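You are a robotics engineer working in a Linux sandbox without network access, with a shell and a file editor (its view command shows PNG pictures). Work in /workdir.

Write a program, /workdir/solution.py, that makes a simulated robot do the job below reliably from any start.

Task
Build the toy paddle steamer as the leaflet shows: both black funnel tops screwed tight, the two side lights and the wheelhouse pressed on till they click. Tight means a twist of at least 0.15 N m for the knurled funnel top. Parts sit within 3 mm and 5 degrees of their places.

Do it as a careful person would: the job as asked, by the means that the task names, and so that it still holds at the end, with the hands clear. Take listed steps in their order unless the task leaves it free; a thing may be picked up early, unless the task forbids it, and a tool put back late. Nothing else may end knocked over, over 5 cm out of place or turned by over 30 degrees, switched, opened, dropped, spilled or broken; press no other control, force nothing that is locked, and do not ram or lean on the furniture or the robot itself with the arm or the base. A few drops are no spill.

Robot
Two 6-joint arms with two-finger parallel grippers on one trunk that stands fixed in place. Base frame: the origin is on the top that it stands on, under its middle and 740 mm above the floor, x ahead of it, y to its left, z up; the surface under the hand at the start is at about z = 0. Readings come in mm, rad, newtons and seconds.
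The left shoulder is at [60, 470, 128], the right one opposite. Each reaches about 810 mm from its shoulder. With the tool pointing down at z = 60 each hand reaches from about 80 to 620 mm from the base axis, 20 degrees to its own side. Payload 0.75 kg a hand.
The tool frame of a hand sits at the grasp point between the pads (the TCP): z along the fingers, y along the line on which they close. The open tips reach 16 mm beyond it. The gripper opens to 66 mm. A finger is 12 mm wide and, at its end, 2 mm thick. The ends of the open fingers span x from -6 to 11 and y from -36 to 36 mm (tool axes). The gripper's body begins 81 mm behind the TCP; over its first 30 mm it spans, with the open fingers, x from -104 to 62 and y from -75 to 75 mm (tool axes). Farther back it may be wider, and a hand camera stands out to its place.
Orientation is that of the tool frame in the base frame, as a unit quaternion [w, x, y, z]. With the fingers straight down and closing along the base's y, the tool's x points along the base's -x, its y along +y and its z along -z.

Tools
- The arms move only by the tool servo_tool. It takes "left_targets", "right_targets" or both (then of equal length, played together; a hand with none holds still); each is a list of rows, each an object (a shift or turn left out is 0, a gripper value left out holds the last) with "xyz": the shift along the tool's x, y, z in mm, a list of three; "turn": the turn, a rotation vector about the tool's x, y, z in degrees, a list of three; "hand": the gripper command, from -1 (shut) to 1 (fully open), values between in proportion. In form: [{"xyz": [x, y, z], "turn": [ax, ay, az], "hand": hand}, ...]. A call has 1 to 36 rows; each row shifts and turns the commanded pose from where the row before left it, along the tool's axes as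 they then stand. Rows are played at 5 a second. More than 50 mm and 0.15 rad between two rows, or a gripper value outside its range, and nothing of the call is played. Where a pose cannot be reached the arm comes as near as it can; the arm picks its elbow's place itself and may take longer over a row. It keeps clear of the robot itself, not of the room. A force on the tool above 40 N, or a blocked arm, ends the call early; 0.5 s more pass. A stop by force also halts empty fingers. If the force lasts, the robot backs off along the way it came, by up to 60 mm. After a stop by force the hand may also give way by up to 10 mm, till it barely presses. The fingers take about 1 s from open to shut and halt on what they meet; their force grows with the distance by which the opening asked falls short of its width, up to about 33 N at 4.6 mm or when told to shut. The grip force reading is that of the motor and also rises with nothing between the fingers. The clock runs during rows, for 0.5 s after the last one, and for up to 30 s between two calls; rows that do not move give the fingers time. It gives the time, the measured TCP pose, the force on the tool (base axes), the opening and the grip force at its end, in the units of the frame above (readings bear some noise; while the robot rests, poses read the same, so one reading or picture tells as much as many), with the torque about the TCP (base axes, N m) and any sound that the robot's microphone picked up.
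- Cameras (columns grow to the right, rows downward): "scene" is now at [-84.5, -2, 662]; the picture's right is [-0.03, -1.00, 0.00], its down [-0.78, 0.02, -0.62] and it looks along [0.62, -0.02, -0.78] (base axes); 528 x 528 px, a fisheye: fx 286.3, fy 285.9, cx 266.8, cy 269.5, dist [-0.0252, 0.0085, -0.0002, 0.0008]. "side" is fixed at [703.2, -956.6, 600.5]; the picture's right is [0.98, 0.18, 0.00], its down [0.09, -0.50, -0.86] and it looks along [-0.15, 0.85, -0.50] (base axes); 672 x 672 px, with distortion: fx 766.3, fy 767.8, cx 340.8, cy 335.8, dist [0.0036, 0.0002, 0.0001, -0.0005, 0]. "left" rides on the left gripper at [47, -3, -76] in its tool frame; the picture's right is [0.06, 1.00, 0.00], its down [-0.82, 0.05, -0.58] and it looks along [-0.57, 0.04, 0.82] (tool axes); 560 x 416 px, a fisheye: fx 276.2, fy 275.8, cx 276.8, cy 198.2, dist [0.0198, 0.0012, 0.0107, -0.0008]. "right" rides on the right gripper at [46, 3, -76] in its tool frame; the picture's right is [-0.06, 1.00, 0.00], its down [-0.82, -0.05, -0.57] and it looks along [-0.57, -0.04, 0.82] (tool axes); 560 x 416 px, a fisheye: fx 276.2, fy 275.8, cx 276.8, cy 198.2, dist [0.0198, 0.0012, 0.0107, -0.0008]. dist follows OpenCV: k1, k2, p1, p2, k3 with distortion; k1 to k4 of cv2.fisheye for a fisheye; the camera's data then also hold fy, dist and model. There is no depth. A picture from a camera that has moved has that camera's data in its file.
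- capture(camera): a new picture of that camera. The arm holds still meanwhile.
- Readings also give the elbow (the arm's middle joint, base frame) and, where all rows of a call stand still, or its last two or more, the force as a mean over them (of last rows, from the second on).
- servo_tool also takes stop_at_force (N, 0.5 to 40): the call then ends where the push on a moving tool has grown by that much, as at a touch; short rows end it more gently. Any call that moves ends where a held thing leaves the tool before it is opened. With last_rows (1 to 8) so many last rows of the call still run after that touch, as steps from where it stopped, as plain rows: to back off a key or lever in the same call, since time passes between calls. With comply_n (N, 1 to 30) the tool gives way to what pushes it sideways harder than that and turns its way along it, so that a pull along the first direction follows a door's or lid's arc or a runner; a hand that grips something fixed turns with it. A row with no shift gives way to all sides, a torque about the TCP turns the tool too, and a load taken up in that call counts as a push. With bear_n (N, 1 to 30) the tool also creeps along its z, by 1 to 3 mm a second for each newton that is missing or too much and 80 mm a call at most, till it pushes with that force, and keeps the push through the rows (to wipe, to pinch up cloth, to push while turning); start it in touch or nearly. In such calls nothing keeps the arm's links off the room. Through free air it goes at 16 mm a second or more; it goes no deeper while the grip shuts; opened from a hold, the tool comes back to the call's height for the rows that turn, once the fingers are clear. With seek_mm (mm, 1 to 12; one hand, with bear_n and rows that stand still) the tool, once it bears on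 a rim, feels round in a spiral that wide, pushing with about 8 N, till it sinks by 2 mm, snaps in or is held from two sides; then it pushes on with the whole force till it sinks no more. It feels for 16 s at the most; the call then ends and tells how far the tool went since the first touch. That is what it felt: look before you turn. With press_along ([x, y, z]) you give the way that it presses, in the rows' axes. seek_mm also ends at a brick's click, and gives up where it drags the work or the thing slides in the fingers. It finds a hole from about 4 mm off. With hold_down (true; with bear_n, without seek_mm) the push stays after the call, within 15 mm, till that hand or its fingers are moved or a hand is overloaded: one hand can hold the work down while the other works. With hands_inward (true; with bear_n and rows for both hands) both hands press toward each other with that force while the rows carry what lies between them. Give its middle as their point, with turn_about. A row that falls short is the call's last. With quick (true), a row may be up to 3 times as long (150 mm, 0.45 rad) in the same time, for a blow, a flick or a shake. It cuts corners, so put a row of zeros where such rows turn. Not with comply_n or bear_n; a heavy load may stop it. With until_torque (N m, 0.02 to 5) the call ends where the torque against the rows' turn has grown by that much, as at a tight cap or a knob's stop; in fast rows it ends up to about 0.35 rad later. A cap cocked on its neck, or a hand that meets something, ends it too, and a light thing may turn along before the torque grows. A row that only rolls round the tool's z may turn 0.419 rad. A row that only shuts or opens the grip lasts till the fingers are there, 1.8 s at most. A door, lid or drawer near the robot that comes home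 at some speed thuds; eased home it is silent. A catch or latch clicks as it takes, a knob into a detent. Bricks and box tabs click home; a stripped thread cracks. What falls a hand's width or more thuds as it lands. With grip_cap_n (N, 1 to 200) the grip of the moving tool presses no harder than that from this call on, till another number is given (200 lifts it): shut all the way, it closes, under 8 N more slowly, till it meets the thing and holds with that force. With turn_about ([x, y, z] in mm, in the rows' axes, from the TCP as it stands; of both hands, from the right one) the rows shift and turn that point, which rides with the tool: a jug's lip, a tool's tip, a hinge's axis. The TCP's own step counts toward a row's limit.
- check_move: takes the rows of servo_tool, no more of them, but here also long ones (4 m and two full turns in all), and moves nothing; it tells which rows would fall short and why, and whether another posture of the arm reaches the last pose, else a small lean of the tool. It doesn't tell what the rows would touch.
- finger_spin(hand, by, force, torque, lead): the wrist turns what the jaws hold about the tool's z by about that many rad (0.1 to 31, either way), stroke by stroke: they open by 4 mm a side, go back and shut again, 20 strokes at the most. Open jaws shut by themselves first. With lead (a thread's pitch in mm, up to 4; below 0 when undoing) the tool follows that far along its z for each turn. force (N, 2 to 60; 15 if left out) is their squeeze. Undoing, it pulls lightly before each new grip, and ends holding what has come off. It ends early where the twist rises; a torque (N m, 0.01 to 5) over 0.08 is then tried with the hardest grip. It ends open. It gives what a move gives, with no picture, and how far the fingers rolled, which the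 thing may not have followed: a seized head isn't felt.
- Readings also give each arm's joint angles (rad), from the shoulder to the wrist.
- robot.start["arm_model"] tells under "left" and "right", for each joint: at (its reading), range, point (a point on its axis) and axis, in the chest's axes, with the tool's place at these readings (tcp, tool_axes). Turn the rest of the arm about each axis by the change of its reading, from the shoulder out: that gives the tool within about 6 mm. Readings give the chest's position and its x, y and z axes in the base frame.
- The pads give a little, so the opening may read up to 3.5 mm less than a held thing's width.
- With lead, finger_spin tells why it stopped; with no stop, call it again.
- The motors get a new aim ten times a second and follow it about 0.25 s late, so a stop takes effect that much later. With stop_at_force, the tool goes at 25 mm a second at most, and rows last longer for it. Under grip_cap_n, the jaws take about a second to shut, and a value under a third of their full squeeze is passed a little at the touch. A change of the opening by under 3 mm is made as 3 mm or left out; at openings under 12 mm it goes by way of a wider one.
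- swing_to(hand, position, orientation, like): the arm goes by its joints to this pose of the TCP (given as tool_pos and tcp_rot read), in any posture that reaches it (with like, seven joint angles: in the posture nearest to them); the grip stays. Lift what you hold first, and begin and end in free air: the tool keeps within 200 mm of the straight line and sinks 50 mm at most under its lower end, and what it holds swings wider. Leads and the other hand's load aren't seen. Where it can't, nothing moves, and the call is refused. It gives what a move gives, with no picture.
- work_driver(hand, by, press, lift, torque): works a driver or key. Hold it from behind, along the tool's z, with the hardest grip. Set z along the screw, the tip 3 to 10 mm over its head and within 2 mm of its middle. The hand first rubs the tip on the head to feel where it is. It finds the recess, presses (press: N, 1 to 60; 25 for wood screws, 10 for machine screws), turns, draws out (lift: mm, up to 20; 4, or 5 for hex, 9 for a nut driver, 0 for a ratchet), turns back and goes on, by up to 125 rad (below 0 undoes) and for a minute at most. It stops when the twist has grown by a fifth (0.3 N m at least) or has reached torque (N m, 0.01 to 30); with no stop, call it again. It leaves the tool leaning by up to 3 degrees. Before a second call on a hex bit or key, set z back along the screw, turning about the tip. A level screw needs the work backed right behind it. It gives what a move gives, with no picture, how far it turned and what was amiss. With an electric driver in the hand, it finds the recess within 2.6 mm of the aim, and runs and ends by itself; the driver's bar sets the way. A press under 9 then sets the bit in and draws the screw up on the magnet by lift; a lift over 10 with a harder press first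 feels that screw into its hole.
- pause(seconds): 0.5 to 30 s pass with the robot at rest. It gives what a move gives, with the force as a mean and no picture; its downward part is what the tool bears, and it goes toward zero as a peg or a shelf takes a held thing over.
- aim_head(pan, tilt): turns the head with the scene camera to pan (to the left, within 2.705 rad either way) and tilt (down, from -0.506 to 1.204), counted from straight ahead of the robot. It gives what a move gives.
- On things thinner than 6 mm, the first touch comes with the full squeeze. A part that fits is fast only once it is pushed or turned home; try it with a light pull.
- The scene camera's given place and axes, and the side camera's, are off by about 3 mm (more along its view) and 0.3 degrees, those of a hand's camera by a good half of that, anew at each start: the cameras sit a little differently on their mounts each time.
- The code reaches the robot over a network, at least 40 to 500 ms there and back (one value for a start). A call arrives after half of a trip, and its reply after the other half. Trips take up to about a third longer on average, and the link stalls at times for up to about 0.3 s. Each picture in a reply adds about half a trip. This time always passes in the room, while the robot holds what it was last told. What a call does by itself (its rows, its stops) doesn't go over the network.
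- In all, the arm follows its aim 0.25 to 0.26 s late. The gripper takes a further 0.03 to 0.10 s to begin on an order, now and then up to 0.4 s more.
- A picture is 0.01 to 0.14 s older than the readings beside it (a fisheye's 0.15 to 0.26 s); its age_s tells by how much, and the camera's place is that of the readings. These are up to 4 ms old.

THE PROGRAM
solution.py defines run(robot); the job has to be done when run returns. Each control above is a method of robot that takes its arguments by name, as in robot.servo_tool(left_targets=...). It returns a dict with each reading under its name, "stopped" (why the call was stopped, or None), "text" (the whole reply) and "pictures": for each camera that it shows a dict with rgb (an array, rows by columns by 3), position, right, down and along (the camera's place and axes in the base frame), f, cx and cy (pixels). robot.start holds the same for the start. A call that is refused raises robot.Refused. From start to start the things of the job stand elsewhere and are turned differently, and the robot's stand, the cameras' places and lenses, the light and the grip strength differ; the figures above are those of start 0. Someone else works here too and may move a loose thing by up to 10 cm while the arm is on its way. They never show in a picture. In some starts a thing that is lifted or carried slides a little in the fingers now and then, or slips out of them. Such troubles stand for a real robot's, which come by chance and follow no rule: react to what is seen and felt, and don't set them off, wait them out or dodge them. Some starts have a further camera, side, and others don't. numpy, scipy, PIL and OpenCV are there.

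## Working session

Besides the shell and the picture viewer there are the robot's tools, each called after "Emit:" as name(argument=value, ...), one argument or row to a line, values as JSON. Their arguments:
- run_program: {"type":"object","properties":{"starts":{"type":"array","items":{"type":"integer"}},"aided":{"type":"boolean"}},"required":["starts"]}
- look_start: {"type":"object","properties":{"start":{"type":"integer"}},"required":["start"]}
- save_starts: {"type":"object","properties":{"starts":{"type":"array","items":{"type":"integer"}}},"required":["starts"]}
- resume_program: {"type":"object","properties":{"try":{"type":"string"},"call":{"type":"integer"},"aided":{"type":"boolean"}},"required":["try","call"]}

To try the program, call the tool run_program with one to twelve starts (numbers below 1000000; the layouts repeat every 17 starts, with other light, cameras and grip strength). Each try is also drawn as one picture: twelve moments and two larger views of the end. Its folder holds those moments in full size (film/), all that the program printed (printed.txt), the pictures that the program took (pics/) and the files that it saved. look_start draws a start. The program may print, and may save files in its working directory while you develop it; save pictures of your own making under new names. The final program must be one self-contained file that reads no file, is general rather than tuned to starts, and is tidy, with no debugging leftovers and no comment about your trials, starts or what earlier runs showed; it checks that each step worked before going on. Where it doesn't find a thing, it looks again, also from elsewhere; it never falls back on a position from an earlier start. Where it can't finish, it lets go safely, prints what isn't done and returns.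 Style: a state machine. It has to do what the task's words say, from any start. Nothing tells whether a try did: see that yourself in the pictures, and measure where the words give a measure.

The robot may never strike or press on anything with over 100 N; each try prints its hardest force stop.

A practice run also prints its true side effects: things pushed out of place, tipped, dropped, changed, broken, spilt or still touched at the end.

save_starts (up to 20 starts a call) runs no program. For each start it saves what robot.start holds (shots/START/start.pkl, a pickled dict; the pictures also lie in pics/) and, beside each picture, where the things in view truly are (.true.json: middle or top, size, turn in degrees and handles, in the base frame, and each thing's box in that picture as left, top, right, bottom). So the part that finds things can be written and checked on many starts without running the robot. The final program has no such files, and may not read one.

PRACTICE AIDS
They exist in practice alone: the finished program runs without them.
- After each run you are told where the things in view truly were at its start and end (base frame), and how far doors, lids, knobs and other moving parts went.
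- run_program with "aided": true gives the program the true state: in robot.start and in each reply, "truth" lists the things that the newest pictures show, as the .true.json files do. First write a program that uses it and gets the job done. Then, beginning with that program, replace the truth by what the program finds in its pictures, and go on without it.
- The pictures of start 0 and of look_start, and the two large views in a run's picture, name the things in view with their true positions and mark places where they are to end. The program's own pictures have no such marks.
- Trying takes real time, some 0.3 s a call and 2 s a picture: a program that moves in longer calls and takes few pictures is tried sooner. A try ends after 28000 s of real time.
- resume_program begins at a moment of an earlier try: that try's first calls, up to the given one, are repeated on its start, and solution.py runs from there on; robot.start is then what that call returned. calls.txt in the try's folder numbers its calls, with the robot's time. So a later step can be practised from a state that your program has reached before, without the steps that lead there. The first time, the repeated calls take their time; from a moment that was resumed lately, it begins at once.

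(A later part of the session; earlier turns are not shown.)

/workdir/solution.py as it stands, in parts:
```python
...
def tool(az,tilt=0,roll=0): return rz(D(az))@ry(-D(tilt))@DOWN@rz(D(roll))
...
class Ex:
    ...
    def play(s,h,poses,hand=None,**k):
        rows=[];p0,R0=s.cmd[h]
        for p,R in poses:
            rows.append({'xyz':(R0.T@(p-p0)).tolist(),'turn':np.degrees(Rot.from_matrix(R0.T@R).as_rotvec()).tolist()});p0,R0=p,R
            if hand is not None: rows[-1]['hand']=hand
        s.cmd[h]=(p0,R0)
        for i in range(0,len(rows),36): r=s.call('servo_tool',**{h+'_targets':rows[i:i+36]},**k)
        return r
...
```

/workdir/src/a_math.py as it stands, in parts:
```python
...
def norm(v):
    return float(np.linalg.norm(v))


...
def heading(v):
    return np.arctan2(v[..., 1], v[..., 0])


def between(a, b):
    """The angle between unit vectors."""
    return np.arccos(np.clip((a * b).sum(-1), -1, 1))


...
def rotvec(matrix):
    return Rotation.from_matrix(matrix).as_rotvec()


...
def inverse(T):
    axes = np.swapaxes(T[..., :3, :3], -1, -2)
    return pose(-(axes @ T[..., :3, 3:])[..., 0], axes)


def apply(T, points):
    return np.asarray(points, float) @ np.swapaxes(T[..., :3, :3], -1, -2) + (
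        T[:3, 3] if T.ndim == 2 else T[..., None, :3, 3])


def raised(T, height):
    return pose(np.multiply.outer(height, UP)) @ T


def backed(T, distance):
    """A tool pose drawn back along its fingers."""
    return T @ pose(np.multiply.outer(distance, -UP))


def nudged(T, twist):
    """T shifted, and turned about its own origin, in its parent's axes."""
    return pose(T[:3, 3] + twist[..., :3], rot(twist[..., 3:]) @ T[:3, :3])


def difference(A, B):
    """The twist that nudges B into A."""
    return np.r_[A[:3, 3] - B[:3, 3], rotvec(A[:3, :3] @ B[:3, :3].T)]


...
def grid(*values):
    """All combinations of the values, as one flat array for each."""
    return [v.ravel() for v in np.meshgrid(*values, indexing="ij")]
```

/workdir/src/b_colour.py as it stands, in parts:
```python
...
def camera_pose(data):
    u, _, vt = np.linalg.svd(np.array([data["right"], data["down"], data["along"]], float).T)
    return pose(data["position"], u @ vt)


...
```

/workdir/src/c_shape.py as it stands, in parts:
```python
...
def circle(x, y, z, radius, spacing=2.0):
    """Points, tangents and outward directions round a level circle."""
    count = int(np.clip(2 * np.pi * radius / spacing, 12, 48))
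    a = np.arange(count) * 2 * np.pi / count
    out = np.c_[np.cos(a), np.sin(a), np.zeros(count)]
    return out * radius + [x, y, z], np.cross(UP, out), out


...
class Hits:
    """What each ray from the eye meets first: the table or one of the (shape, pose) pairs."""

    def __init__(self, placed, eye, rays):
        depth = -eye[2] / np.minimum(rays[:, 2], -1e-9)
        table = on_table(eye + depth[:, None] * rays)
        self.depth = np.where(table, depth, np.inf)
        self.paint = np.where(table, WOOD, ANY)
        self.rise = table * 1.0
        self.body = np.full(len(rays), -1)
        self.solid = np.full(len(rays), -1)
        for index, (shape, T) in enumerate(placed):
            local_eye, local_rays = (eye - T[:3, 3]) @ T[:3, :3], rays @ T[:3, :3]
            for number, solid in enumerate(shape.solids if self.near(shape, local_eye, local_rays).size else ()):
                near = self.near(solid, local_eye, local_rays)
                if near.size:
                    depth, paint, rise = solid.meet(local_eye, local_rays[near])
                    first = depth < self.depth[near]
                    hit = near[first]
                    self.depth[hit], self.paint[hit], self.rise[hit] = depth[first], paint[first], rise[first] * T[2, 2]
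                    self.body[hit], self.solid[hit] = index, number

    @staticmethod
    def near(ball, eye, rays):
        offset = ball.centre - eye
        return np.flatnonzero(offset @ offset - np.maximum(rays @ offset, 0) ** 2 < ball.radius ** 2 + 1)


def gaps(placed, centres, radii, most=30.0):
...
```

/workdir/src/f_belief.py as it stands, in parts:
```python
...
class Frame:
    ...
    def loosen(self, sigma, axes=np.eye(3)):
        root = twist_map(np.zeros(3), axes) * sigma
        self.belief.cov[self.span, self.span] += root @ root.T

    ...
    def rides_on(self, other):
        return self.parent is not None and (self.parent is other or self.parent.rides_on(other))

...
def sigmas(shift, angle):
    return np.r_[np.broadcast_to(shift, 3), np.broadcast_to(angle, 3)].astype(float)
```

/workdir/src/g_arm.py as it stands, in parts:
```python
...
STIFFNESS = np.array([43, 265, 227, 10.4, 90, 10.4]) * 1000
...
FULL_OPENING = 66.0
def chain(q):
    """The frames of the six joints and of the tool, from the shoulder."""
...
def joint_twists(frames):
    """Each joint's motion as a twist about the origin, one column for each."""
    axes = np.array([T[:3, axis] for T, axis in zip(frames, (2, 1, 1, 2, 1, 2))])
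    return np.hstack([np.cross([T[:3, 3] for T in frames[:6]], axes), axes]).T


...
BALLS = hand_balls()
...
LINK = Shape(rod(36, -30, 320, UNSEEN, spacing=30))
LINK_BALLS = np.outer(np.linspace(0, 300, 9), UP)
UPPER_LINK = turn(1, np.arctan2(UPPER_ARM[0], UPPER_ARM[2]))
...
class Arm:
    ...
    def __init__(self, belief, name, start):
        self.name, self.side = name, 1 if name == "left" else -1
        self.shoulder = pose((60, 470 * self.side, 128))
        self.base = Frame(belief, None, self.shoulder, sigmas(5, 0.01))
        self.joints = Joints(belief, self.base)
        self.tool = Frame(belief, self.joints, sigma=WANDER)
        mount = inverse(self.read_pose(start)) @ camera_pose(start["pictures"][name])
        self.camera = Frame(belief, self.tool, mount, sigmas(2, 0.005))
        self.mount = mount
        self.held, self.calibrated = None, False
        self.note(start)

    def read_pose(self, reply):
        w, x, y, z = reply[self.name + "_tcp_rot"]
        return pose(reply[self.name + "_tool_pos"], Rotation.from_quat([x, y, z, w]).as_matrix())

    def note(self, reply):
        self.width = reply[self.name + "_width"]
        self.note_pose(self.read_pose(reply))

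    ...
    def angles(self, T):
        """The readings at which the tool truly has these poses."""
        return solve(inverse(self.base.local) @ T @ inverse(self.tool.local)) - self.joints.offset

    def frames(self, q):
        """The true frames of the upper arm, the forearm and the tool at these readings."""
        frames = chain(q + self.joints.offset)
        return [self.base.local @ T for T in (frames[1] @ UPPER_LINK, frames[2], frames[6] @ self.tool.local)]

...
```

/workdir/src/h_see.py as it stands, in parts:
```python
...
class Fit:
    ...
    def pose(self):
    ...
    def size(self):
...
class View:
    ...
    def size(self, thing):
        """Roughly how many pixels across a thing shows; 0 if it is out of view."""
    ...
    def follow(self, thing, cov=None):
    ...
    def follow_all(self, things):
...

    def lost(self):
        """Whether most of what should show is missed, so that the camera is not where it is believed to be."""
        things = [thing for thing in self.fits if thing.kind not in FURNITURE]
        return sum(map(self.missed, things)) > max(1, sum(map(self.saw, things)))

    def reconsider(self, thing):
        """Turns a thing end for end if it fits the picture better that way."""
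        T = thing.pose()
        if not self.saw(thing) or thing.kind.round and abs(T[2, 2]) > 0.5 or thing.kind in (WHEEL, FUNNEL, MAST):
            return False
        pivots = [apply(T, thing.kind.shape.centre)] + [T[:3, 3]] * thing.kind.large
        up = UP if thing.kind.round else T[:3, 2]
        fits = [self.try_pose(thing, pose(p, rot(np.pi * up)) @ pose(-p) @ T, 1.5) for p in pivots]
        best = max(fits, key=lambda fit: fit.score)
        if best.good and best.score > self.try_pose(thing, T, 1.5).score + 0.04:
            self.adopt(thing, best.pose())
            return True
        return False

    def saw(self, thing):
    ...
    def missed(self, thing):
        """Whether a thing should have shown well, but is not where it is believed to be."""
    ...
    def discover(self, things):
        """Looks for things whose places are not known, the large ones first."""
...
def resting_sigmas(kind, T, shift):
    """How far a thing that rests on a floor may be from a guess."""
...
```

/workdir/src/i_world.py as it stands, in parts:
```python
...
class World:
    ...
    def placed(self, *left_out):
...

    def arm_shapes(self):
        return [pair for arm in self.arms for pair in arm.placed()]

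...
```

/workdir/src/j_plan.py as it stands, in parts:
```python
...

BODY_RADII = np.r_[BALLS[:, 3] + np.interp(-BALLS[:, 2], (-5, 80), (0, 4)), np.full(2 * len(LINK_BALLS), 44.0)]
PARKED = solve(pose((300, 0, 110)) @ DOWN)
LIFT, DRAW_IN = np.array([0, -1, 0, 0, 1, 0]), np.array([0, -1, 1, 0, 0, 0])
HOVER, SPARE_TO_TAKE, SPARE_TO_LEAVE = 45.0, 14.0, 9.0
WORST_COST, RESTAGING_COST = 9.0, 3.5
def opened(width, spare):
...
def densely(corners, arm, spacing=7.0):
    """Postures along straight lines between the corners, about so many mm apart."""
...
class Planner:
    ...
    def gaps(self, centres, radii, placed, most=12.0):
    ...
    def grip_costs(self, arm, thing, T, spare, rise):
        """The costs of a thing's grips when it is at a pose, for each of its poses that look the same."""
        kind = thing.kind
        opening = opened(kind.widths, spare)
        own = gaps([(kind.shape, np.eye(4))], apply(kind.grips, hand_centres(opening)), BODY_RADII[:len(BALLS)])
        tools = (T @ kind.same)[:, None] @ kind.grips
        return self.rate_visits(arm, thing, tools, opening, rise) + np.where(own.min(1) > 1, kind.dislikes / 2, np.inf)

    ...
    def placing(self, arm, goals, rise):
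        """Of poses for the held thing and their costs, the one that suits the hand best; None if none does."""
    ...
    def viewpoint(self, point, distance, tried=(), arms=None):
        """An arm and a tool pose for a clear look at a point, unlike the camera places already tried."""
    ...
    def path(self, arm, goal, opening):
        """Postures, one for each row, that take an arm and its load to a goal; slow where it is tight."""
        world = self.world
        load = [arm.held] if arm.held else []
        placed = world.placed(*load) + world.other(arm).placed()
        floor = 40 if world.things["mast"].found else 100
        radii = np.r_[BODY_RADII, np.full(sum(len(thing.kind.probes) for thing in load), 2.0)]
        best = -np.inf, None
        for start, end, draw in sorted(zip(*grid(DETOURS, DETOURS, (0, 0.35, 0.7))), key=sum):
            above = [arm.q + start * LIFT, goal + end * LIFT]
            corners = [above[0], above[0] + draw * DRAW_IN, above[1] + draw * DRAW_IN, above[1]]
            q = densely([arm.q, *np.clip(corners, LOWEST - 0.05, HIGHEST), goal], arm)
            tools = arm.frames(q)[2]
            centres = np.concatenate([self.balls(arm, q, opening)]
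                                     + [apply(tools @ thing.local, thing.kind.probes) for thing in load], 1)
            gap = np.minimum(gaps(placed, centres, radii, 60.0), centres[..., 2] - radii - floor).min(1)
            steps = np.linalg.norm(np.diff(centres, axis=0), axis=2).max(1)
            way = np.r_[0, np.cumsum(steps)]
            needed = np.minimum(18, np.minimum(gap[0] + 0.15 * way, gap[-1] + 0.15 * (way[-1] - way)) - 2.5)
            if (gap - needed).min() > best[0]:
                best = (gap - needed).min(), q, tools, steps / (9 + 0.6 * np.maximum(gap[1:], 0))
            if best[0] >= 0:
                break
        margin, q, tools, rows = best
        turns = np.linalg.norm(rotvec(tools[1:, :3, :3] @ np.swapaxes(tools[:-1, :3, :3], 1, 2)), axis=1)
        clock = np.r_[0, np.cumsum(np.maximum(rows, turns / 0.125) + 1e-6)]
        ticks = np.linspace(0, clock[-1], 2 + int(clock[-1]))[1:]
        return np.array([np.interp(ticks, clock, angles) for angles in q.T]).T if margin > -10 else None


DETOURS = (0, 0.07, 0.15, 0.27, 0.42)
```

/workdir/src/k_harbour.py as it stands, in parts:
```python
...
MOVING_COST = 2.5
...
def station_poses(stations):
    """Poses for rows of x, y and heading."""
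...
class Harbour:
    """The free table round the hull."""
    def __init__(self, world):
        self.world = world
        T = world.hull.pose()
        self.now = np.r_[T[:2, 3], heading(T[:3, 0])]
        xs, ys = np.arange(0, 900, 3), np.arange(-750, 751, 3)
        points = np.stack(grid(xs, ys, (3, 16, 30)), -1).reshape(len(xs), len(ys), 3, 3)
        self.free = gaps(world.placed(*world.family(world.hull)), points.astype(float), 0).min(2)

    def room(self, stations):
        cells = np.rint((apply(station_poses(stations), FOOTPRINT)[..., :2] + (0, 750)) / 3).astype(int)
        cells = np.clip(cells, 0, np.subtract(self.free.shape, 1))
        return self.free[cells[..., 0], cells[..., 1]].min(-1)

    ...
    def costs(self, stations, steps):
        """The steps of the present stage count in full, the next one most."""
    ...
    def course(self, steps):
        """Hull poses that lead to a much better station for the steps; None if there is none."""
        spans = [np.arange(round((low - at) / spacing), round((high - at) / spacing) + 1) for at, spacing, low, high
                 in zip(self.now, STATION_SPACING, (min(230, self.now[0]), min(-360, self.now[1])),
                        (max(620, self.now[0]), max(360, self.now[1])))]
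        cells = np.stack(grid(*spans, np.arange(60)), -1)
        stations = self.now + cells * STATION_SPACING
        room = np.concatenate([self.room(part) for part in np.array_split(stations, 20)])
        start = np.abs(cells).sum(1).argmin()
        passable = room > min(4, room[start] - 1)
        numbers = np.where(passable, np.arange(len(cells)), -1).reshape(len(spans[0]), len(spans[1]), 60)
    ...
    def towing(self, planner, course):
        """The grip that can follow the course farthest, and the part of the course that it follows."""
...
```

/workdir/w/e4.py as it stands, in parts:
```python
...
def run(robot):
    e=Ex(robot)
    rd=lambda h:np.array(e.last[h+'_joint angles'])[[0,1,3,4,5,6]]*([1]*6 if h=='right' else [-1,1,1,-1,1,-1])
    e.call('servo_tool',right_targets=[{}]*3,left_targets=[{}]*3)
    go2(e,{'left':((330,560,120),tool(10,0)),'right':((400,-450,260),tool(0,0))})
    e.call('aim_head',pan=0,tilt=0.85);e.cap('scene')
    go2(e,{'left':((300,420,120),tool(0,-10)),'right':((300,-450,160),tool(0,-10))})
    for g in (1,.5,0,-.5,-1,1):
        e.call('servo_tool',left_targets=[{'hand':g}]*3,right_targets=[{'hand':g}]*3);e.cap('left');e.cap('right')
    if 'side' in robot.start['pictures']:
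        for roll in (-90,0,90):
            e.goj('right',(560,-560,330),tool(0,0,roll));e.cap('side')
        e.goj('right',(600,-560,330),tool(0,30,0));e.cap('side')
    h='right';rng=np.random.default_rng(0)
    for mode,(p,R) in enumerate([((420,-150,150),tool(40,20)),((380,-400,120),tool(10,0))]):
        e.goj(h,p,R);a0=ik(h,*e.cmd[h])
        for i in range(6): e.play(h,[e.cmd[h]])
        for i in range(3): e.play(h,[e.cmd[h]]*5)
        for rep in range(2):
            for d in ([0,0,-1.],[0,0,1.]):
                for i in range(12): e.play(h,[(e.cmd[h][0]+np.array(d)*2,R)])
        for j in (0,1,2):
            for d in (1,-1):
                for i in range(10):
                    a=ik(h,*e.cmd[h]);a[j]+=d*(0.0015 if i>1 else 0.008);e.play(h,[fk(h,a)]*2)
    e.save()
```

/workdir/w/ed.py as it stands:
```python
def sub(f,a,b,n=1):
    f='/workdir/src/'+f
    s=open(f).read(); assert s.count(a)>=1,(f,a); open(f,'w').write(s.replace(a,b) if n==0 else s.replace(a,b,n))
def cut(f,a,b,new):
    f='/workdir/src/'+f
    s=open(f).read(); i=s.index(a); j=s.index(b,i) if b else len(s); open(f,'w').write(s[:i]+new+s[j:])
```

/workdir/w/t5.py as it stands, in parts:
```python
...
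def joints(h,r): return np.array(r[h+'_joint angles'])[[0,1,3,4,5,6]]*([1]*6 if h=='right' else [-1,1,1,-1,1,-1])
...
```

```bash
cd /workdir; cat > src/l_drive.py <<'EOF'


# ---------------------------------------------------------------------------
# Moving an arm whose joints sag and stick
# ---------------------------------------------------------------------------

PLAY = np.array([5.5, 7.5, 5.5, 2.5, 2.0, 2.5]) / 1000
MOST_ROWS = 36
TIP = np.array([PAD_MIDDLE, 0, 16])


class Setback(Exception):
    """Something did not go as planned; the job takes stock and tries again."""


def sag(q):
    """How far the aim has to lead the joints for the arm's own weight."""
    reach = np.linalg.norm(chain(q)[6][..., :2, 3], axis=-1)
    return np.multiply.outer(reach, [0, -6e-5, 0, 0, 0, 0]) + [0, 0.012, -0.005, 0, 0, 0]


def rows_through(aims):
    """Rows for servo_tool that lead through joint angles, split where they would be too long."""
    poses = chain(aims)[6]
    rows = []
    for k, move in enumerate(inverse(poses[:-1]) @ poses[1:]):
        count = 1 + int(max(norm(move[:3, 3]) / 47, norm(rotvec(move[:3, :3])) / 0.14))
        part = chain(np.linspace(aims[k], aims[k + 1], count + 1))[6]
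        rows += [{"xyz": T[:3, 3].tolist(), "turn": np.degrees(rotvec(T[:3, :3])).tolist()}
                 for T in inverse(part[:-1]) @ part[1:]]
    return rows


class Drive:
    """Commands one arm. A joint follows its aim with a bias, and with some play on each change of direction."""

    def __init__(self, robot, world, arm):
        self.robot, self.world, self.arm = robot, world, arm
        self.aim, self.aim_known = arm.q, False
        self.bias, self.edge = np.zeros(6), np.zeros(6)
        self.force, self.heard = np.zeros(3), ""

    def call(self, control, **arguments):
        try:
            reply = getattr(self.robot, control)(**arguments)
        except self.robot.Refused as refusal:
            raise Setback(str(refusal))
        for arm in self.world.arms:
            arm.note(reply)
        self.force = np.array(reply[self.arm.name + "_ft_force"])
        self.heard += str(reply.get("sound", ""))
        if reply["stopped"] or control == "finger_spin":
            self.aim, self.aim_known = self.arm.q, False
        return reply

    def servo(self, rows, **options):
        for first in range(0, len(rows), MOST_ROWS):
            targets = {self.arm.name + "_targets": rows[first:first + MOST_ROWS]}
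            stopped = self.call("servo_tool", **targets, **options)["stopped"]
            if stopped:
                raise Setback(stopped)

    def command(self, aims, opening=None, **options):
        rows = rows_through(np.vstack([self.aim, aims]))
        if opening is not None:
            rows[0]["hand"] = 2 * float(opening) / FULL_OPENING - 1
        self.servo(rows, **options)
        self.aim = aims[-1]

    def fingers(self, opening):
        self.servo([{"hand": 2 * float(opening) / FULL_OPENING - 1}])

    def lead(self, q):
        return q + sag(q) + self.bias + self.edge * PLAY

    def learn_bias(self):
        self.bias = self.bias + 0.8 * (self.aim - self.lead(self.arm.q))

    def fix_aim(self):
        """Sets the arm's aim outright; rows only ever shift it."""
        aim = self.lead(self.arm.q)
        T = self.arm.shoulder @ chain(aim)[6]
        x, y, z, w = Rotation.from_matrix(T[:3, :3]).as_quat().tolist()
        self.call("swing_to", hand=self.arm.name, position=T[:3, 3].tolist(), orientation=[w, x, y, z],
                  like=self.arm.readings)
        self.aim, self.aim_known = aim, True

    def travel(self, path, opening=None):
        """Goes briskly through free air, which leaves the joints in the middle of their play."""
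        self.edge = np.zeros(6)
        self.command(self.lead(path), opening)
        self.learn_bias()

    def slide(self, T, pace=8.0, opening=None, free=True, **options):
        """Moves the tool in a straight line to a pose, by so many mm a row."""
        arm = self.arm
        start = arm.tool.pose()
        twist = difference(T, start)
        shares = np.linspace(0, 1, 2 + int(max(norm(twist[:3]), 100 * norm(twist[3:])) / pace))[1:]
        path = arm.angles(nudged(start, np.outer(shares, twist)))
        if np.abs(path[-1] - arm.q).max() > 1.2:
            raise Setback("a straight move would flip the wrist")
        change = path[-1] - arm.q
        self.edge = np.where(np.abs(change) > 0.25 * PLAY, np.sign(change), self.edge)
        self.command(self.lead(path), opening, **options)
        if free:
            self.learn_bias()

    def miss(self, T):
        """How far the fingertips are from a pose; sideways counts most."""
        now = self.arm.tool.pose()
        off = apply(T, TIP) - apply(now, TIP)
        return max(norm(off[:2]), abs(off[2]) / 2, 50 * norm(difference(T, now)[3:]))

    def settle(self, T, tolerance, tries=6):
        for attempt in range(tries):
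            if self.miss(T) < tolerance * (1 + 0.12 * attempt):
                break
            self.slide(T)

    def push(self, point, force, rows=2):
        """Leans straight down on a point of whatever the hand touches, by aiming each joint past its place."""
        arm = self.arm
        twists = joint_twists([arm.base.local @ T for T in chain(arm.q + arm.joints.offset)])
        strain = twists.T @ np.r_[-force * UP, np.cross(point, -force * UP)] / STIFFNESS
        self.edge = np.where(np.abs(strain) > 0.5 * PLAY, np.sign(strain), 0)
        self.command(np.linspace(self.aim, self.lead(arm.q) + strain, rows + 1)[1:])
EOF
cat > src/m_job.py <<'EOF'


# ---------------------------------------------------------------------------
# The job: a state machine whose states are methods, each returning the next
# ---------------------------------------------------------------------------

HEAD_AIMS = [(0, 0.85), (0.45, 0.8), (-0.45, 0.8), (0, 1.1)]
MOST_TRIES = 9


class Job:
    def __init__(self, robot):
        self.robot = robot
        self.world = World(robot.start)
        self.planner = Planner(self.world)
        self.drives = {arm: Drive(robot, self.world, arm) for arm in self.world.arms}
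        self.todo = list(STEPS)
        self.tries, self.tows = 0, 0
        self.carry = self.course = None
        self.eyes = []

    def run(self, state):
        while state:
            try:
                state = state()
            except Setback:
                state = self.recover

    @property
    def step(self):
        return self.todo[0]

    @property
    def part(self):
        return self.world.things[self.step.part]

    @property
    def arm(self):
        return self.carry.arm

    @property
    def drive(self):
        return self.drives[self.arm]

    # Moving and looking

    def go(self, arm, goal, opening=None):
        """Takes an arm to a posture, after parking the other one."""
        other = self.world.other(arm)
        if norm(other.q - PARKED) > 0.2 and goal is not PARKED:
            self.go(other, PARKED)
        path = self.planner.path(arm, goal, max(arm.width, opening or 0))
        if path is None:
            raise Setback("no free path")
        self.drives[arm].travel(path, opening)
        if goal is PARKED and not self.drives[arm].aim_known:
            self.drives[arm].fix_aim()

    def go_to(self, arm, T, opening=None):
        self.go(arm, arm.angles(T), opening)

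    def look(self, arm):
        self.drives[arm].call("pause", seconds=0.5)
        view = self.world.view(arm.name, self.robot.capture(camera=arm.name)["pictures"][arm.name])
        view.take_stock(arm)
        return view

    def look_at(self, point, distance, arms=None):
        """Looks at a point, from somewhere else than the last times."""
        arm, T = self.planner.viewpoint(point, distance, self.eyes, arms)
        if arm is None:
            return None
        self.go_to(arm, T, FULL_OPENING)
        self.eyes.append(arm.camera.pose()[:3, 3])
        return self.look(arm)

    def look_around(self):
        """Looks from the head for the hull and the furniture."""
        wanted = [thing for thing in self.world.things.values() if thing.kind in FURNITURE + (HULL,)]
        drive = self.drives[self.world.arms[0]]
        for pan, tilt in HEAD_AIMS:
            drive.call("aim_head", pan=pan, tilt=tilt)
            drive.call("pause", seconds=0.5)
            view = self.world.view("scene", self.robot.capture(camera="scene")["pictures"]["scene"])
            view.follow_all(wanted)
            view.discover(wanted)
            if all(thing.found for thing in wanted):
                break

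    def search(self, wanted):
        """Looks over the table, nearest first to where the things should be, till they are all found."""
        x, y = grid(np.arange(230, 680, 110), np.arange(-680, 681, 170))
        spots = np.c_[x, y, np.full(len(x), 10.0)]
        spots = np.vstack([[self.world.likely_place(thing) for thing in wanted], spots])
        spots = spots[gaps([thing.placed() for thing in self.world.known() if thing.kind in (EASEL, BIN)], spots, 0) > 0]
        visits = np.zeros(len(spots))
        for _ in range(45):
            missing = [thing for thing in wanted if not thing.found]
            if not missing:
                break
            near = np.linalg.norm(spots - self.world.likely_place(missing[0]), axis=1)
            spot = spots[(near + 170 * visits).argmin()]
            visits += np.linalg.norm(spots - spot, axis=1) < 65
            self.look_at(spot, 210)

    # States

    def survey(self):
        """Lifts the hands aside, and finds everything on the table."""
        for arm, drive in self.drives.items():
            drive.travel(densely([arm.q, arm.q + 0.3 * LIFT, PARKED + 0.15 * LIFT, PARKED], arm, 45)[1:], FULL_OPENING)
            drive.fix_aim()
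        self.look_around()
        if not self.world.things["easel"].found:
            return self.finish
        self.search([thing for thing in self.world.things.values() if thing.kind not in FURNITURE])
        return self.choose

    def choose(self):
        """Takes up the leaflet's next step, moving the hull first if it lies badly."""
        world = self.world
        if not self.todo or self.tries >= MOST_TRIES:
            return self.finish
        self.tries += 1
        self.search([world.hull, self.part])
        if not (world.hull.found and self.part.found):
            return self.finish
        if self.tows < 3:
            self.course = Harbour(world).course(self.todo)
            if self.course is not None:
                return self.tow
        return self.inspect

    def tow(self):
        """Slides the hull along its course."""
        hull = self.world.hull
        self.tows += 1
        carry, course = Harbour(self.world).towing(self.planner, self.course)
        if carry is None:
            return self.inspect
        self.carry, self.tries = carry, self.tries - 1
        self.grasp()
        hold = inverse(self.arm.tool.pose()) @ hull.pose()
        hull.put(self.arm.tool, hold, sigmas(1, 0.01))
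        path = self.arm.angles(raised(course[1:], 2.0) @ inverse(hold))
        try:
            self.drive.travel(densely([self.arm.q, *path], self.arm, 12)[1:])
            self.drive.slide(course[-1] @ inverse(hold))
        finally:
            hull.put(None, station_poses(Harbour.station(hull)), sigmas((6, 6, 0.3), (0.003, 0.003, 0.1)))
        self.let_go()
        self.look(self.arm)
        return self.choose

    def inspect(self):
        """Has a good look at the part, and plans how to carry it."""
        part = self.part
        view = self.look_at(apply(part.pose(), part.kind.shape.centre), 120 + 0.7 * part.kind.shape.radius)
        if view is None or not view.saw(part):
            return self.choose
        view.reconsider(part)
        self.carry = self.planner.carry(self.step)
        return self.take if self.carry else self.choose

    def grasp(self):
        """Closes the hand on the thing to be carried, if it is still where it was."""
        arm, drive, carry, thing = self.arm, self.drive, self.carry, self.carry.thing
        planned = thing.pose() @ carry.grip
        self.go_to(arm, backed(planned, HOVER), FULL_OPENING)
        seen = self.look(arm).saw(thing)
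        twist = difference(thing.pose() @ carry.grip, planned)
        if not seen or norm(twist[:3]) > 12 or norm(twist[3:]) > 0.2:
            raise Setback("the thing is not where it was")
        target = thing.pose() @ carry.grip
        drive.slide(backed(target, 18), opening=opened(carry.width, SPARE_TO_TAKE))
        drive.settle(backed(target, 18), 1.5)
        drive.slide(target, 5)
        drive.settle(target, 0.9, 4)
        drive.fingers(0)
        if abs(arm.width + 1.5 - carry.width) > 4.5:
            raise Setback("the fingers did not close on the thing")

    def take(self):
        """Picks the part up."""
        arm, part = self.arm, self.part
        rise = self.planner.rise(part)
        self.grasp()
        hold = inverse(arm.tool.pose()) @ part.pose()
        pinch = apply(hold @ self.carry.grip, TIP)
        part.put(arm.tool, pose((0, -pinch[1], 0)) @ hold, sigmas((1, 0.4, 1), 0.025))
        arm.held = part
        self.drive.slide(raised(arm.tool.pose(), rise))
        return self.insert if self.carry.stop is None else self.set_down

    def bring(self, goals, rise):
        """Carries the held part to hang over one of its goals, sees how it sits in the hand, and returns that goal."""
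        arm, part = self.arm, self.arm.held
        goal = self.planner.placing(arm, goals, rise)
        if goal is None:
            raise Setback("the part cannot be placed with this grip")
        self.go_to(arm, raised(goal, rise) @ inverse(part.local))
        return goal

    def check_hold(self):
        """Looks at the held part, which may have slipped in the fingers."""
        arm, part = self.arm, self.arm.held
        if arm.width < self.carry.width - 6:
            raise Setback("the part has left the fingers")
        part.loosen(sigmas((1.5, 0.1, 1.5), (0.005, 0.04, 0.005)))
        view = self.look(arm)
        if not view.saw(part):
            part.loosen(sigmas((4, 0.2, 4), (0.03, 0.25, 0.03)))
            view.follow(part)
        return view

    def let_go(self):
        arm = self.arm
        self.drive.fingers(opened(arm.width + 1.5, SPARE_TO_LEAVE))
        arm.held = None
        self.drive.slide(backed(arm.tool.pose(), HOVER), 7)

    def set_down(self):
        """Sets the part down on the table, to take it again with a better grip."""
        arm, part = self.arm, self.part
        goal = self.bring([(self.carry.stop, 0)], 25)
        self.check_hold()
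        self.drive.slide(raised(goal, 5) @ inverse(part.local))
        self.drive.settle(raised(goal, 5) @ inverse(part.local), 1.5, 2)
        self.drive.slide(raised(goal, -1.5) @ inverse(part.local), 3, free=False)
        part.put(None, goal, resting_sigmas(part.kind, goal, 3))
        self.let_go()
        self.look(arm)
        return self.choose

    def insert(self):
        """Slides the part into its seat."""
        arm, drive, part, step = self.arm, self.drive, self.part, self.step
        seat = self.world.seat(step)
        goals = [(raised(seat, drop), drop / 8) for drop in sorted({0, step.drop / 2, step.drop})]
        self.fit = inverse(seat) @ self.bring(goals, step.slide + 12)
        self.drop = apply(seat @ self.fit, (0, 0, 0))[2] - seat[2, 3]
        for attempt in range(7):
            self.line_up(attempt)
            if self.enter():
                break
            drive.slide(raised(arm.tool.pose(), step.slide + 6 - self.height()), 4, free=False)
        else:
            raise Setback("the part does not go in")
        if step.fastening == SCREWED:
            return self.screw
        self.lower()
        return self.press if step.fastening == PRESSED else self.release

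    def tool_at(self, height):
        """The tool's pose with the held part so far above its seat."""
        return raised(self.world.seat(self.step) @ self.fit, height - self.drop) @ inverse(self.part.local)

    def height(self):
        return self.part.pose()[2, 3] - self.world.seat(self.step)[2, 3]

    def line_up(self, attempt):
        step = self.step
        for _ in range(3):
            before = self.tool_at(step.slide + 6)
            view = self.check_hold()
            if not (self.world.hull.found and view.saw(self.world.hull)):
                raise Setback("the boat is not where it was")
            target = self.tool_at(step.slide + 6)
            near = self.drive.miss(target) < 3 and norm(target[:3, 3] - before[:3, 3]) < 1.5
            self.drive.settle(target, 1.5, 3)
            if near:
                break
        self.drive.slide(self.tool_at(step.slide + 2.5), 3)
        self.drive.settle(self.tool_at(step.slide + 2.5), 0.6)

    def enter(self):
        """Lowers the part onto its peg or into its hole; False if it lands on the rim."""
        step = self.step
        depth = min(7, step.slide)
        self.drive.slide(self.tool_at(step.slide - depth), 2, free=False)
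        if self.height() > step.slide - depth + 2:
            self.drive.push(self.part.pose()[:3, 3], 4)
        return self.height() < step.slide - min(3, depth / 2)

    def lower(self):
        """Follows the part down to its seat."""
        while self.height() > self.drop + 1:
            before = self.height()
            self.drive.slide(self.tool_at(max(self.drop - 1, before - 25)), 5, free=False)
            if before - self.height() < 1:
                break

    def press(self):
        for force in (8, 14, 20, 27, 33):
            self.drive.push(self.part.pose()[:3, 3], force)
            if self.height() < 0.8:
                break
        self.drive.push(self.part.pose()[:3, 3], 1)
        return self.release

    def screw(self):
        return self.release

    def release(self):
        """Lets go of the part, and looks whether it sits right."""
        part, step = self.part, self.step
        base = self.world.things[step.base]
        rest = raised(self.world.seat(step) @ self.fit, -self.drop)
        part.put(base, inverse(base.pose()) @ rest, sigmas((0.7, 0.7, 3), (0.015, 0.015, 0.015)))
        self.world.hull.loosen(sigmas((2, 2, 0), (0, 0, 0.02)))
        self.let_go()
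        self.look(self.arm)
        self.todo.pop(0)
        self.tries = self.tows = 0
        self.eyes = []
        return self.choose

    def recover(self):
        return self.finish

    def finish(self):
        for arm in self.world.arms:
            self.go(arm, PARKED)
        if self.todo:
            print("Not done:", ", ".join(step.part for step in self.todo))


def run(robot):
    job = Job(robot)
    job.run(job.survey)
EOF
cd w; python - <<'EOF'
from ed import *
sub('g_arm.py','''        self.width = reply[self.name + "_width"]
''','''        self.width, self.readings = reply[self.name + "_width"], reply[self.name + "_joint angles"]
''')
sub('k_harbour.py','''        T = world.hull.pose()
        self.now = np.r_[T[:2, 3], heading(T[:3, 0])]
''','''        self.now = self.station(world.hull)
''')
sub('k_harbour.py','''    def room(self, stations):''','''    @staticmethod
    def station(hull):
        T = hull.pose()
        return np.r_[T[:2, 3], heading(T[:3, 0])]

    def room(self, stations):''')
sub('k_harbour.py','''        spans = [np.arange(round''','''        if self.costs(self.now[None], steps)[0] < MOVING_COST:
            return None
        spans = [np.arange(round''')
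sub('i_world.py','''    def arm_shapes(self):''','''    def likely_place(self, thing):
        """Where a thing was last, or else the middle of the tray for things of its size."""
        if thing.pose()[:3, 3].any():
            return np.r_[apply(thing.pose(), thing.kind.shape.centre)[:2], 15]
        tray = self.things["big tray" if thing.kind.large or thing.kind in (BOILER, WHEEL) else "small tray"]
        return np.r_[tray.pose()[:2, 3], 15] if tray.found and thing is not self.hull else np.array([500.0, 0, 15])

    def arm_shapes(self):''')
f='h_see.py'
cut(f,'    def lost(self):','    def reconsider','''    def take_stock(self, arm):
        """Follows what is known, gives up on what is plainly gone, and looks for what is missing."""
        things = [thing for thing in self.world.things.values() if thing.kind not in (EASEL, BIN)]
        known = [thing for thing in self.world.known() if thing in things]
        self.follow_all(known)
        if self.lost():
            arm.tool.loosen(sigmas(4, 0.02))
            self.follow_all([thing for thing in known if not self.saw(thing)])
        for thing in known:
            if self.missed(thing) and thing.parent is None and thing.kind not in FURNITURE:
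                thing.loosen(resting_sigmas(thing.kind, thing.pose(), 4) / (1, 1, 1, 1, 1, 3))
                thing.found = self.follow(thing) or not self.gone(thing)
        self.discover([thing for thing in things if not thing.found])

    def lost(self):
        """Whether most of what should show is missed, so that the camera is not where it is believed to be."""
        things = [thing for thing in self.fits if thing.kind not in FURNITURE]
        return sum(map(self.missed, things)) > max(1, sum(map(self.saw, things)))

    def gone(self, thing):
        """Whether a thing's place is in near and plain view, without the thing."""
        fit = self.fits[thing]
        return fit.score < 0.22 and fit.count > 30 and norm(fit.guess[:3, 3]) < 420

''')
EOF
cat > /workdir/w/dev.py <<'EOF'


# ======================= development layer =======================
import base64, io, os, pickle, sys, time, traceback, zlib
np.set_printoptions(precision=1, suppress=True, linewidth=220)
DEV = dict(calls=0, t=0.0, log=[], pics=0, states=0)
def dlog(*a):
    with open("dev.txt", "a") as f:
        print("[%d %.0f]" % (DEV["calls"], DEV["t"]), *a, file=f)
def shared_objects():
    out = {}
    for name, kind in THINGS.items():
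        out["k" + name] = kind
    for n, step in enumerate(STEPS):
        out["s%d" % n] = step
    return out
class DevPickler(pickle.Pickler):
    def __init__(self, f):
        super().__init__(f); self.ids = {id(v): k for k, v in shared_objects().items()}
    def persistent_id(self, o):
        if isinstance(o, Spy): return "robot"
        return self.ids.get(id(o))
    def reducer_override(self, o):
        if isinstance(o, type) and globals().get(o.__name__) is o and o.__module__ == Job.__module__:
            return (eval, ("__import__('builtins').DEVNS[%r]" % o.__name__,))
        return NotImplemented
class DevUnpickler(pickle.Unpickler):
    def __init__(self, f, robot):
        super().__init__(f); self.robot = robot
    def persistent_load(self, k):
        return self.robot if k == "robot" else shared_objects()[k]
import builtins
builtins.DEVNS = globals()
def dump_job(job, state):
    f = io.BytesIO(); DevPickler(f).dump((job, state, DEV["calls"], DEV["pics"])); return f.getvalue()
def load_job(data, robot):
    return DevUnpickler(io.BytesIO(data), robot).load()
class Spy:
    def __init__(self, robot):
        self.robot, self.start, self.Refused = robot, robot.start, robot.Refused
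    def __getattr__(self, name):
        def call(**k):
            r = getattr(self.robot, name)(**k)
            DEV["calls"] += 1; DEV["t"] = r.get("t", DEV["t"])
            light = {a: b for a, b in r.items() if a != "pictures"}
            if name == "capture":
                light["pictures"] = {c: {a: b for a, b in p.items() if a != "rgb"} for c, p in r["pictures"].items()}
            with open("calls.pkl", "ab") as f: pickle.dump((DEV["calls"], name, k, light), f)
            odd = [l for l in r["text"].split("\n") if any(w in l.lower() for w in ("sound", "reach", "click", "thud", "heard", "short"))]
            if r.get("stopped") or odd or name == "finger_spin": dlog("   !!", name, r.get("stopped"), odd if name != "finger_spin" else r["text"][:260].replace("\n", "|"))
            return r
        return call
def draw(view, k=2):
    im = cv2.resize((np.clip(view.picture.rgb, 0, 1)[:, :, ::-1] * 255).astype(np.uint8), None, fx=k, fy=k, interpolation=cv2.INTER_CUBIC)
    for th, f in view.fits.items():
        if not f.count: continue
        for p, dd, ww in zip(f.outline.pixels, f.misfit, f.sure):
            cv2.circle(im, tuple(int(round(v * k + (k - 1) / 2)) for v in p), 1, (0, 0, 255) if ww == 0 else (0, 255, 0) if abs(dd) < .8 else (255, 0, 255), -1)
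        p = f.outline.pixels.mean(0) * k
        cv2.putText(im, f'{th.name[:9]} {f.score:.2f}', (int(p[0]) + 8, int(p[1])), 0, .45, (0, 255, 255) if f.good else (0, 0, 255), 1, cv2.LINE_AA)
    return im
def brief(view):
    return " ".join(f'{th.name.replace(" ", "")[:7]}:{f.score:.2f}{"" if f.good else "!"}' for th, f in view.fits.items() if f.count)
def wrap_method(cls, name, after, before=None):
    old = getattr(cls, name)
    def new(self, *a, **k):
        pre = before(self, *a, **k) if before else None
        out = old(self, *a, **k)
        after(self, out, pre, *a, **k)
        return out
    new.__name__ = name
    setattr(cls, name, new)
def after_look(job, view, pre, arm):
    DEV["pics"] += 1
    cv2.imwrite("v%03d.jpg" % DEV["pics"], draw(view), [cv2.IMWRITE_JPEG_QUALITY, 88])
    now = {t.name for t in job.world.known()}
    dlog("  look v%03d" % DEV["pics"], arm.name, brief(view), *(["+%s" % sorted(now - pre)] if now - pre else []), *(["-%s" % sorted(pre - now)] if pre - now else []))
def before_look(job, arm):
    open("w%03d.pkl" % (DEV["pics"] + 1), "wb").write(zlib.compress(dump_job(job, "look"), 1))
    return {t.name for t in job.world.known()}
wrap_method(Job, "look", after_look, before_look)
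def off(drive, T):
    return apply(drive.arm.tool.pose(), TIP) - apply(T, TIP)
wrap_method(Drive, "slide", lambda d, o, p, T, *a, **k: dlog("    slide", d.arm.name[0], "by", -p, "off", off(d, T), "ang %.0f" % (1000 * norm(difference(T, d.arm.tool.pose())[3:])), "F", d.force, *([] if k.get("free", True) else ["touch"])), lambda d, T, *a, **k: off(d, T))
wrap_method(Drive, "travel", lambda d, o, p, path, *a, **k: dlog("    travel", d.arm.name[0], len(path), "at", d.arm.tool.pose()[:3, 3].round(), "q", (d.arm.q * 100).round().astype(int), "off", off(d, d.arm.frames(path[-1])[2]), "bias", (d.bias * 1000).round().astype(int)))
wrap_method(Drive, "push", lambda d, o, p, pt, f, *a, **k: dlog("    push", f, "moved", d.arm.tool.pose()[:3, 3] - p, "F", d.force), lambda d, *a, **k: d.arm.tool.pose()[:3, 3])
wrap_method(Drive, "fingers", lambda d, o, p, w: dlog("    fingers", round(float(w), 1), "->", d.arm.width))
def say_carry(c):
    if c is None: return "None"
    T = c.thing.pose() @ c.grip
    return f"{c.thing.name} {c.arm.name} cost {c.cost:.1f} lean {np.degrees(np.arccos(-T[2, 2])):.0f} griptilt {np.degrees(np.arccos(np.clip(-c.grip[2, 2], -1, 1))):.0f} w {c.width} at {T[:3, 3].round()} stop {None if c.stop is None else (c.stop[:3, 3].round(), c.stop[:3, 2].round(1))}"
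wrap_method(Planner, "carry", lambda s, c, p, step: dlog("  plan", say_carry(c), "%.1fs" % (time.process_time() - p)), lambda *a: time.process_time())
def stations(course):
    return None if course is None else (len(course), [np.r_[T[:2, 3], np.degrees(heading(T[:3, 0]))].round() for T in course[[0, -1]]])
wrap_method(Harbour, "course", lambda s, c, p, steps: dlog("  course", stations(c), "cost now %.1f" % s.costs(s.now[None], steps)[0], "%.1fs" % (time.process_time() - p)), lambda *a: time.process_time())
wrap_method(Harbour, "towing", lambda s, c, p, *a: dlog("  towing", say_carry(c[0]), stations(c[1])))
wrap_method(View, "reconsider", lambda s, c, p, th: c and dlog("  FLIPPED", th.name))
def seat_errors(job):
    out = []
    for step in STEPS:
        th = job.world.things[step.part]
        if th.rides_on(job.world.hull):
            seat = job.world.seat(step)
            out.append((step.part, job.world.hull.pose()[:3, :3].T @ (th.pose()[:3, 3] - seat[:3, 3]), round(float(np.degrees(between(th.pose()[:3, 2], seat[:3, 2]))), 1)))
    return out
def dev_run(job, state):
    began = time.time()
    while state:
        name = state.__name__
        DEV["states"] += 1
        open("s%04d_%s.pkl" % (DEV["calls"], name), "wb").write(zlib.compress(dump_job(job, name), 1))
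        dlog(name.upper(), job.todo[0].part if job.todo else "", "try", job.tries)
        if dev_stop(job, name): break
        try:
            state = state()
        except Setback as e:
            dlog("SETBACK", e); print("setback", DEV["calls"], name, job.todo[0].part if job.todo else "", str(e)[:70])
            state = job.recover
        if name in ("release", "verify"): dlog("  seat", seat_errors(job)[-1:])
    dlog("END", seat_errors(job))
    print("t %.0f calls %d pics %d real %.0f left %d" % (DEV["t"], DEV["calls"], DEV["pics"], time.time() - began, len(job.todo)))
def dev_stop(job, name):
    return False
RESUME = None
def run(robot):
    spy = Spy(robot)
    try:
        if RESUME:
            job, name, DEV["calls"], DEV["pics"] = load_job(zlib.decompress(base64.b64decode(RESUME)), spy)
            for arm in job.world.arms:
                if arm.name + "_width" in robot.start: arm.note(robot.start)
        else:
            job, name = Job(spy), "survey"
        dev_run(job, getattr(job, name))
    except Exception:
        dlog(traceback.format_exc()); print(traceback.format_exc()[-600:])
EOF
cat > /workdir/w/build.py <<'EOF'
import glob,sys,base64
src=''.join(open(f).read() for f in sorted(glob.glob('/workdir/src/[a-z]_*.py')))
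args=sys.argv[1:]
if 'final' not in args:
    src+=open('/workdir/w/dev.py').read()
    for a in args:
        if a.endswith('.pkl'): src+='\nRESUME = %r\n'%base64.b64encode(open(a,'rb').read()).decode()
        elif a.endswith('.py'): src+='\n'+open(a).read()
        else: src+='\ndef dev_stop(job, name):\n    return %s\n'%a
compile(src,'solution.py','exec');open('/workdir/solution.py','w').write(src);print(len(src.split('\n')),'lines')
EOF
cat > /workdir/w/core.py <<'EOF'
import glob,os
for _f in sorted(glob.glob('/workdir/src/[a-z]_*.py'))+['/workdir/w/dev.py']:
    exec(compile(open(_f).read(),os.path.basename(_f),'exec'))
np.set_printoptions(precision=2,suppress=True,linewidth=200)
VERBOSE=[False]
def dlog(*a):
    if VERBOSE[0]: print(*a)
def load(f):
    return load_job(zlib.decompress(open(f,'rb').read()),None)[0]
def calls(run):
    out=[];f=open(run+'/calls.pkl','rb')
    while True:
        try: out.append(pickle.load(f))
        except EOFError: return out
EOF
cat > /workdir/w/mock.py <<'EOF'
# smoke test: perfect joints, pictures replayed from the start
from core import *
import core,tempfile
os.chdir(tempfile.mkdtemp());core.VERBOSE[0]=True
class R:
    class Refused(Exception): pass
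    def __init__(s):
        s.start=pickle.load(open('/workdir/shots/0/start.pkl','rb'));s.r=dict(s.start)
        L=pickle.load(open('/workdir/runs/004_start0/log.pkl','rb'));s.scene=[l[2] for l in L if l[0]=='capture' and l[1]['camera']=='scene'][0]
        s.T={h:pose(s.r[h+'_tool_pos'],Rotation.from_quat(np.roll(s.r[h+'_tcp_rot'],-1)).as_matrix()) for h in('left','right')};s.T0=dict(s.T)
    def rep(s):
        for h,T in s.T.items(): s.r[h+'_tool_pos']=T[:3,3].tolist();s.r[h+'_tcp_rot']=np.roll(Rotation.from_matrix(T[:3,:3]).as_quat(),1).tolist()
        s.r['stopped']=None;s.r['text']='';return dict(s.r)
    def servo_tool(s,**k):
        for h in s.T:
            for row in k.get(h+'_targets',[]):
                assert norm(row.get('xyz',[0]))<50 and norm(rad(row.get('turn',[0])))<.15
                s.T[h]=s.T[h]@pose(row.get('xyz',[0,0,0]),rot(rad(row.get('turn',[0,0,0]))))
        return s.rep()
    def swing_to(s,hand,position,orientation,like): s.T[hand]=pose(position,Rotation.from_quat(np.roll(orientation,-1)).as_matrix());return s.rep()
    def pause(s,**k): return s.rep()
    aim_head=pause
    def capture(s,camera):
        if camera=='scene': return s.scene
        p=dict(s.start['pictures'][camera]);C=s.T[camera]@inverse(s.T0[camera])@camera_pose(p)
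        p.update(position=C[:3,3],right=C[:3,0],down=C[:3,1],along=C[:3,2]);s.n=getattr(s,'n',0)+1
        if s.n>3: raise KeyboardInterrupt
        return dict(pictures={camera:p},text='')
run(R())
EOF
cd /workdir/w; python mock.py 2>&1 | tail -30 | cut -c1-220
```

```text
SURVEY boiler try 0
    travel l 22 at [360. 470. 241.] q [  0 -20 175   0 158   0] off [ 0.48 -0.    3.27] bias [0 5 4 0 0 0]
    travel r 26 at [ 360. -470.  241.] q [  0 -20 175   0 158   0] off [ 0.48 -0.    3.27] bias [0 5 4 0 0 0]
SETBACK no free path
setback 7 survey boiler no free path
RECOVER boiler try 0
FINISH boiler try 0
    travel l 1 at [360. 470. 239.] q [  0 -20 175   0 158   0] off [0.1  0.   0.65] bias [0 6 5 0 0 0]
    travel r 1 at [ 360. -470.  239.] q [  0 -20 175   0 158   0] off [0.1  0.   0.65] bias [0 6 5 0 0 0]
Not done: boiler, paddle wheel, green light, red light, deck, cabin, roof, aft funnel, fore funnel, aft top, fore top, wheelhouse, sailor, captain, life ring, mast
END []
t 0 calls 9 pics 0 real 1 left 16
```

```bash
cd /workdir/w; python - <<'EOF'
from ed import *
f='j_plan.py'
sub('g_arm.py',"np.linspace(0, 300, 9)","np.linspace(50, 300, 6)")
sub(f,"BODY_RADII = np.r_[BALLS[:, 3] + np.interp(-BALLS[:, 2], (-5, 80), (0, 4)), np.full(2 * len(LINK_BALLS), 44.0)]","HAND_RADII = BALLS[:, 3] + np.interp(-BALLS[:, 2], (-5, 80), (0, 4))\nBODY_RADII = np.r_[HAND_RADII, np.full(2 * len(LINK_BALLS), 44.0)]")
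sub(f,"BODY_RADII[:len(BALLS)]","HAND_RADII")
sub(f,'''        best = -np.inf, None
        for start''','''        lowest = np.where(radii > 40, 0, radii + floor)
        best = -np.inf, None
        for start''')
sub(f,"centres[..., 2] - radii - floor)","centres[..., 2] - lowest)")
sub(f,"\n\nDETOURS = (0, 0.07, 0.15, 0.27, 0.42)\n","")
sub(f,"HOVER, SPARE","DETOURS = (0, 0.07, 0.15, 0.27, 0.42)\nHOVER, SPARE")
EOF
python mock.py 2>&1 | tail -22 | cut -c1-220
```

```text
  look v001 right bigtray:0.01! deck:0.56 +['deck']
    travel r 4 at [ 418. -339.  216.] q [ 39  -2 164  -6 138  42] off [ 0.3   0.12 -1.39] bias [ 0 12  5  0  0  0]
  look v002 right hull:0.01! bigtray:0.01!
    travel r 9 at [ 611. -415.  202.] q [ -3  49 103  39 134 -98] off [-0.54  0.02  5.33] bias [ 0 19  5  0  0  0]
  look v003 right hull:0.07! bigtray:0.00!
    travel r 6 at [ 498. -527.  208.] q [-19   9 155  15 122 -49] off [ 0.31 -0.06 -2.12] bias [ 0 15  5  0  0  0]
Traceback (most recent call last):
  File "/workdir/w/mock.py", line 29, in <module>
    run(R())
    ~~~^^^^^
  File "dev.py", line 134, in run
  File "dev.py", line 115, in dev_run
  File "m_job.py", line 116, in survey
  File "m_job.py", line 104, in search
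  File "m_job.py", line 75, in look_at
  File "dev.py", line 68, in new
  File "m_job.py", line 64, in look
  File "dev.py", line 43, in call
  File "/workdir/w/mock.py", line 27, in capture
    if s.n>3: raise KeyboardInterrupt
              ^^^^^^^^^^^^^^^^^^^^^^^
KeyboardInterrupt
```

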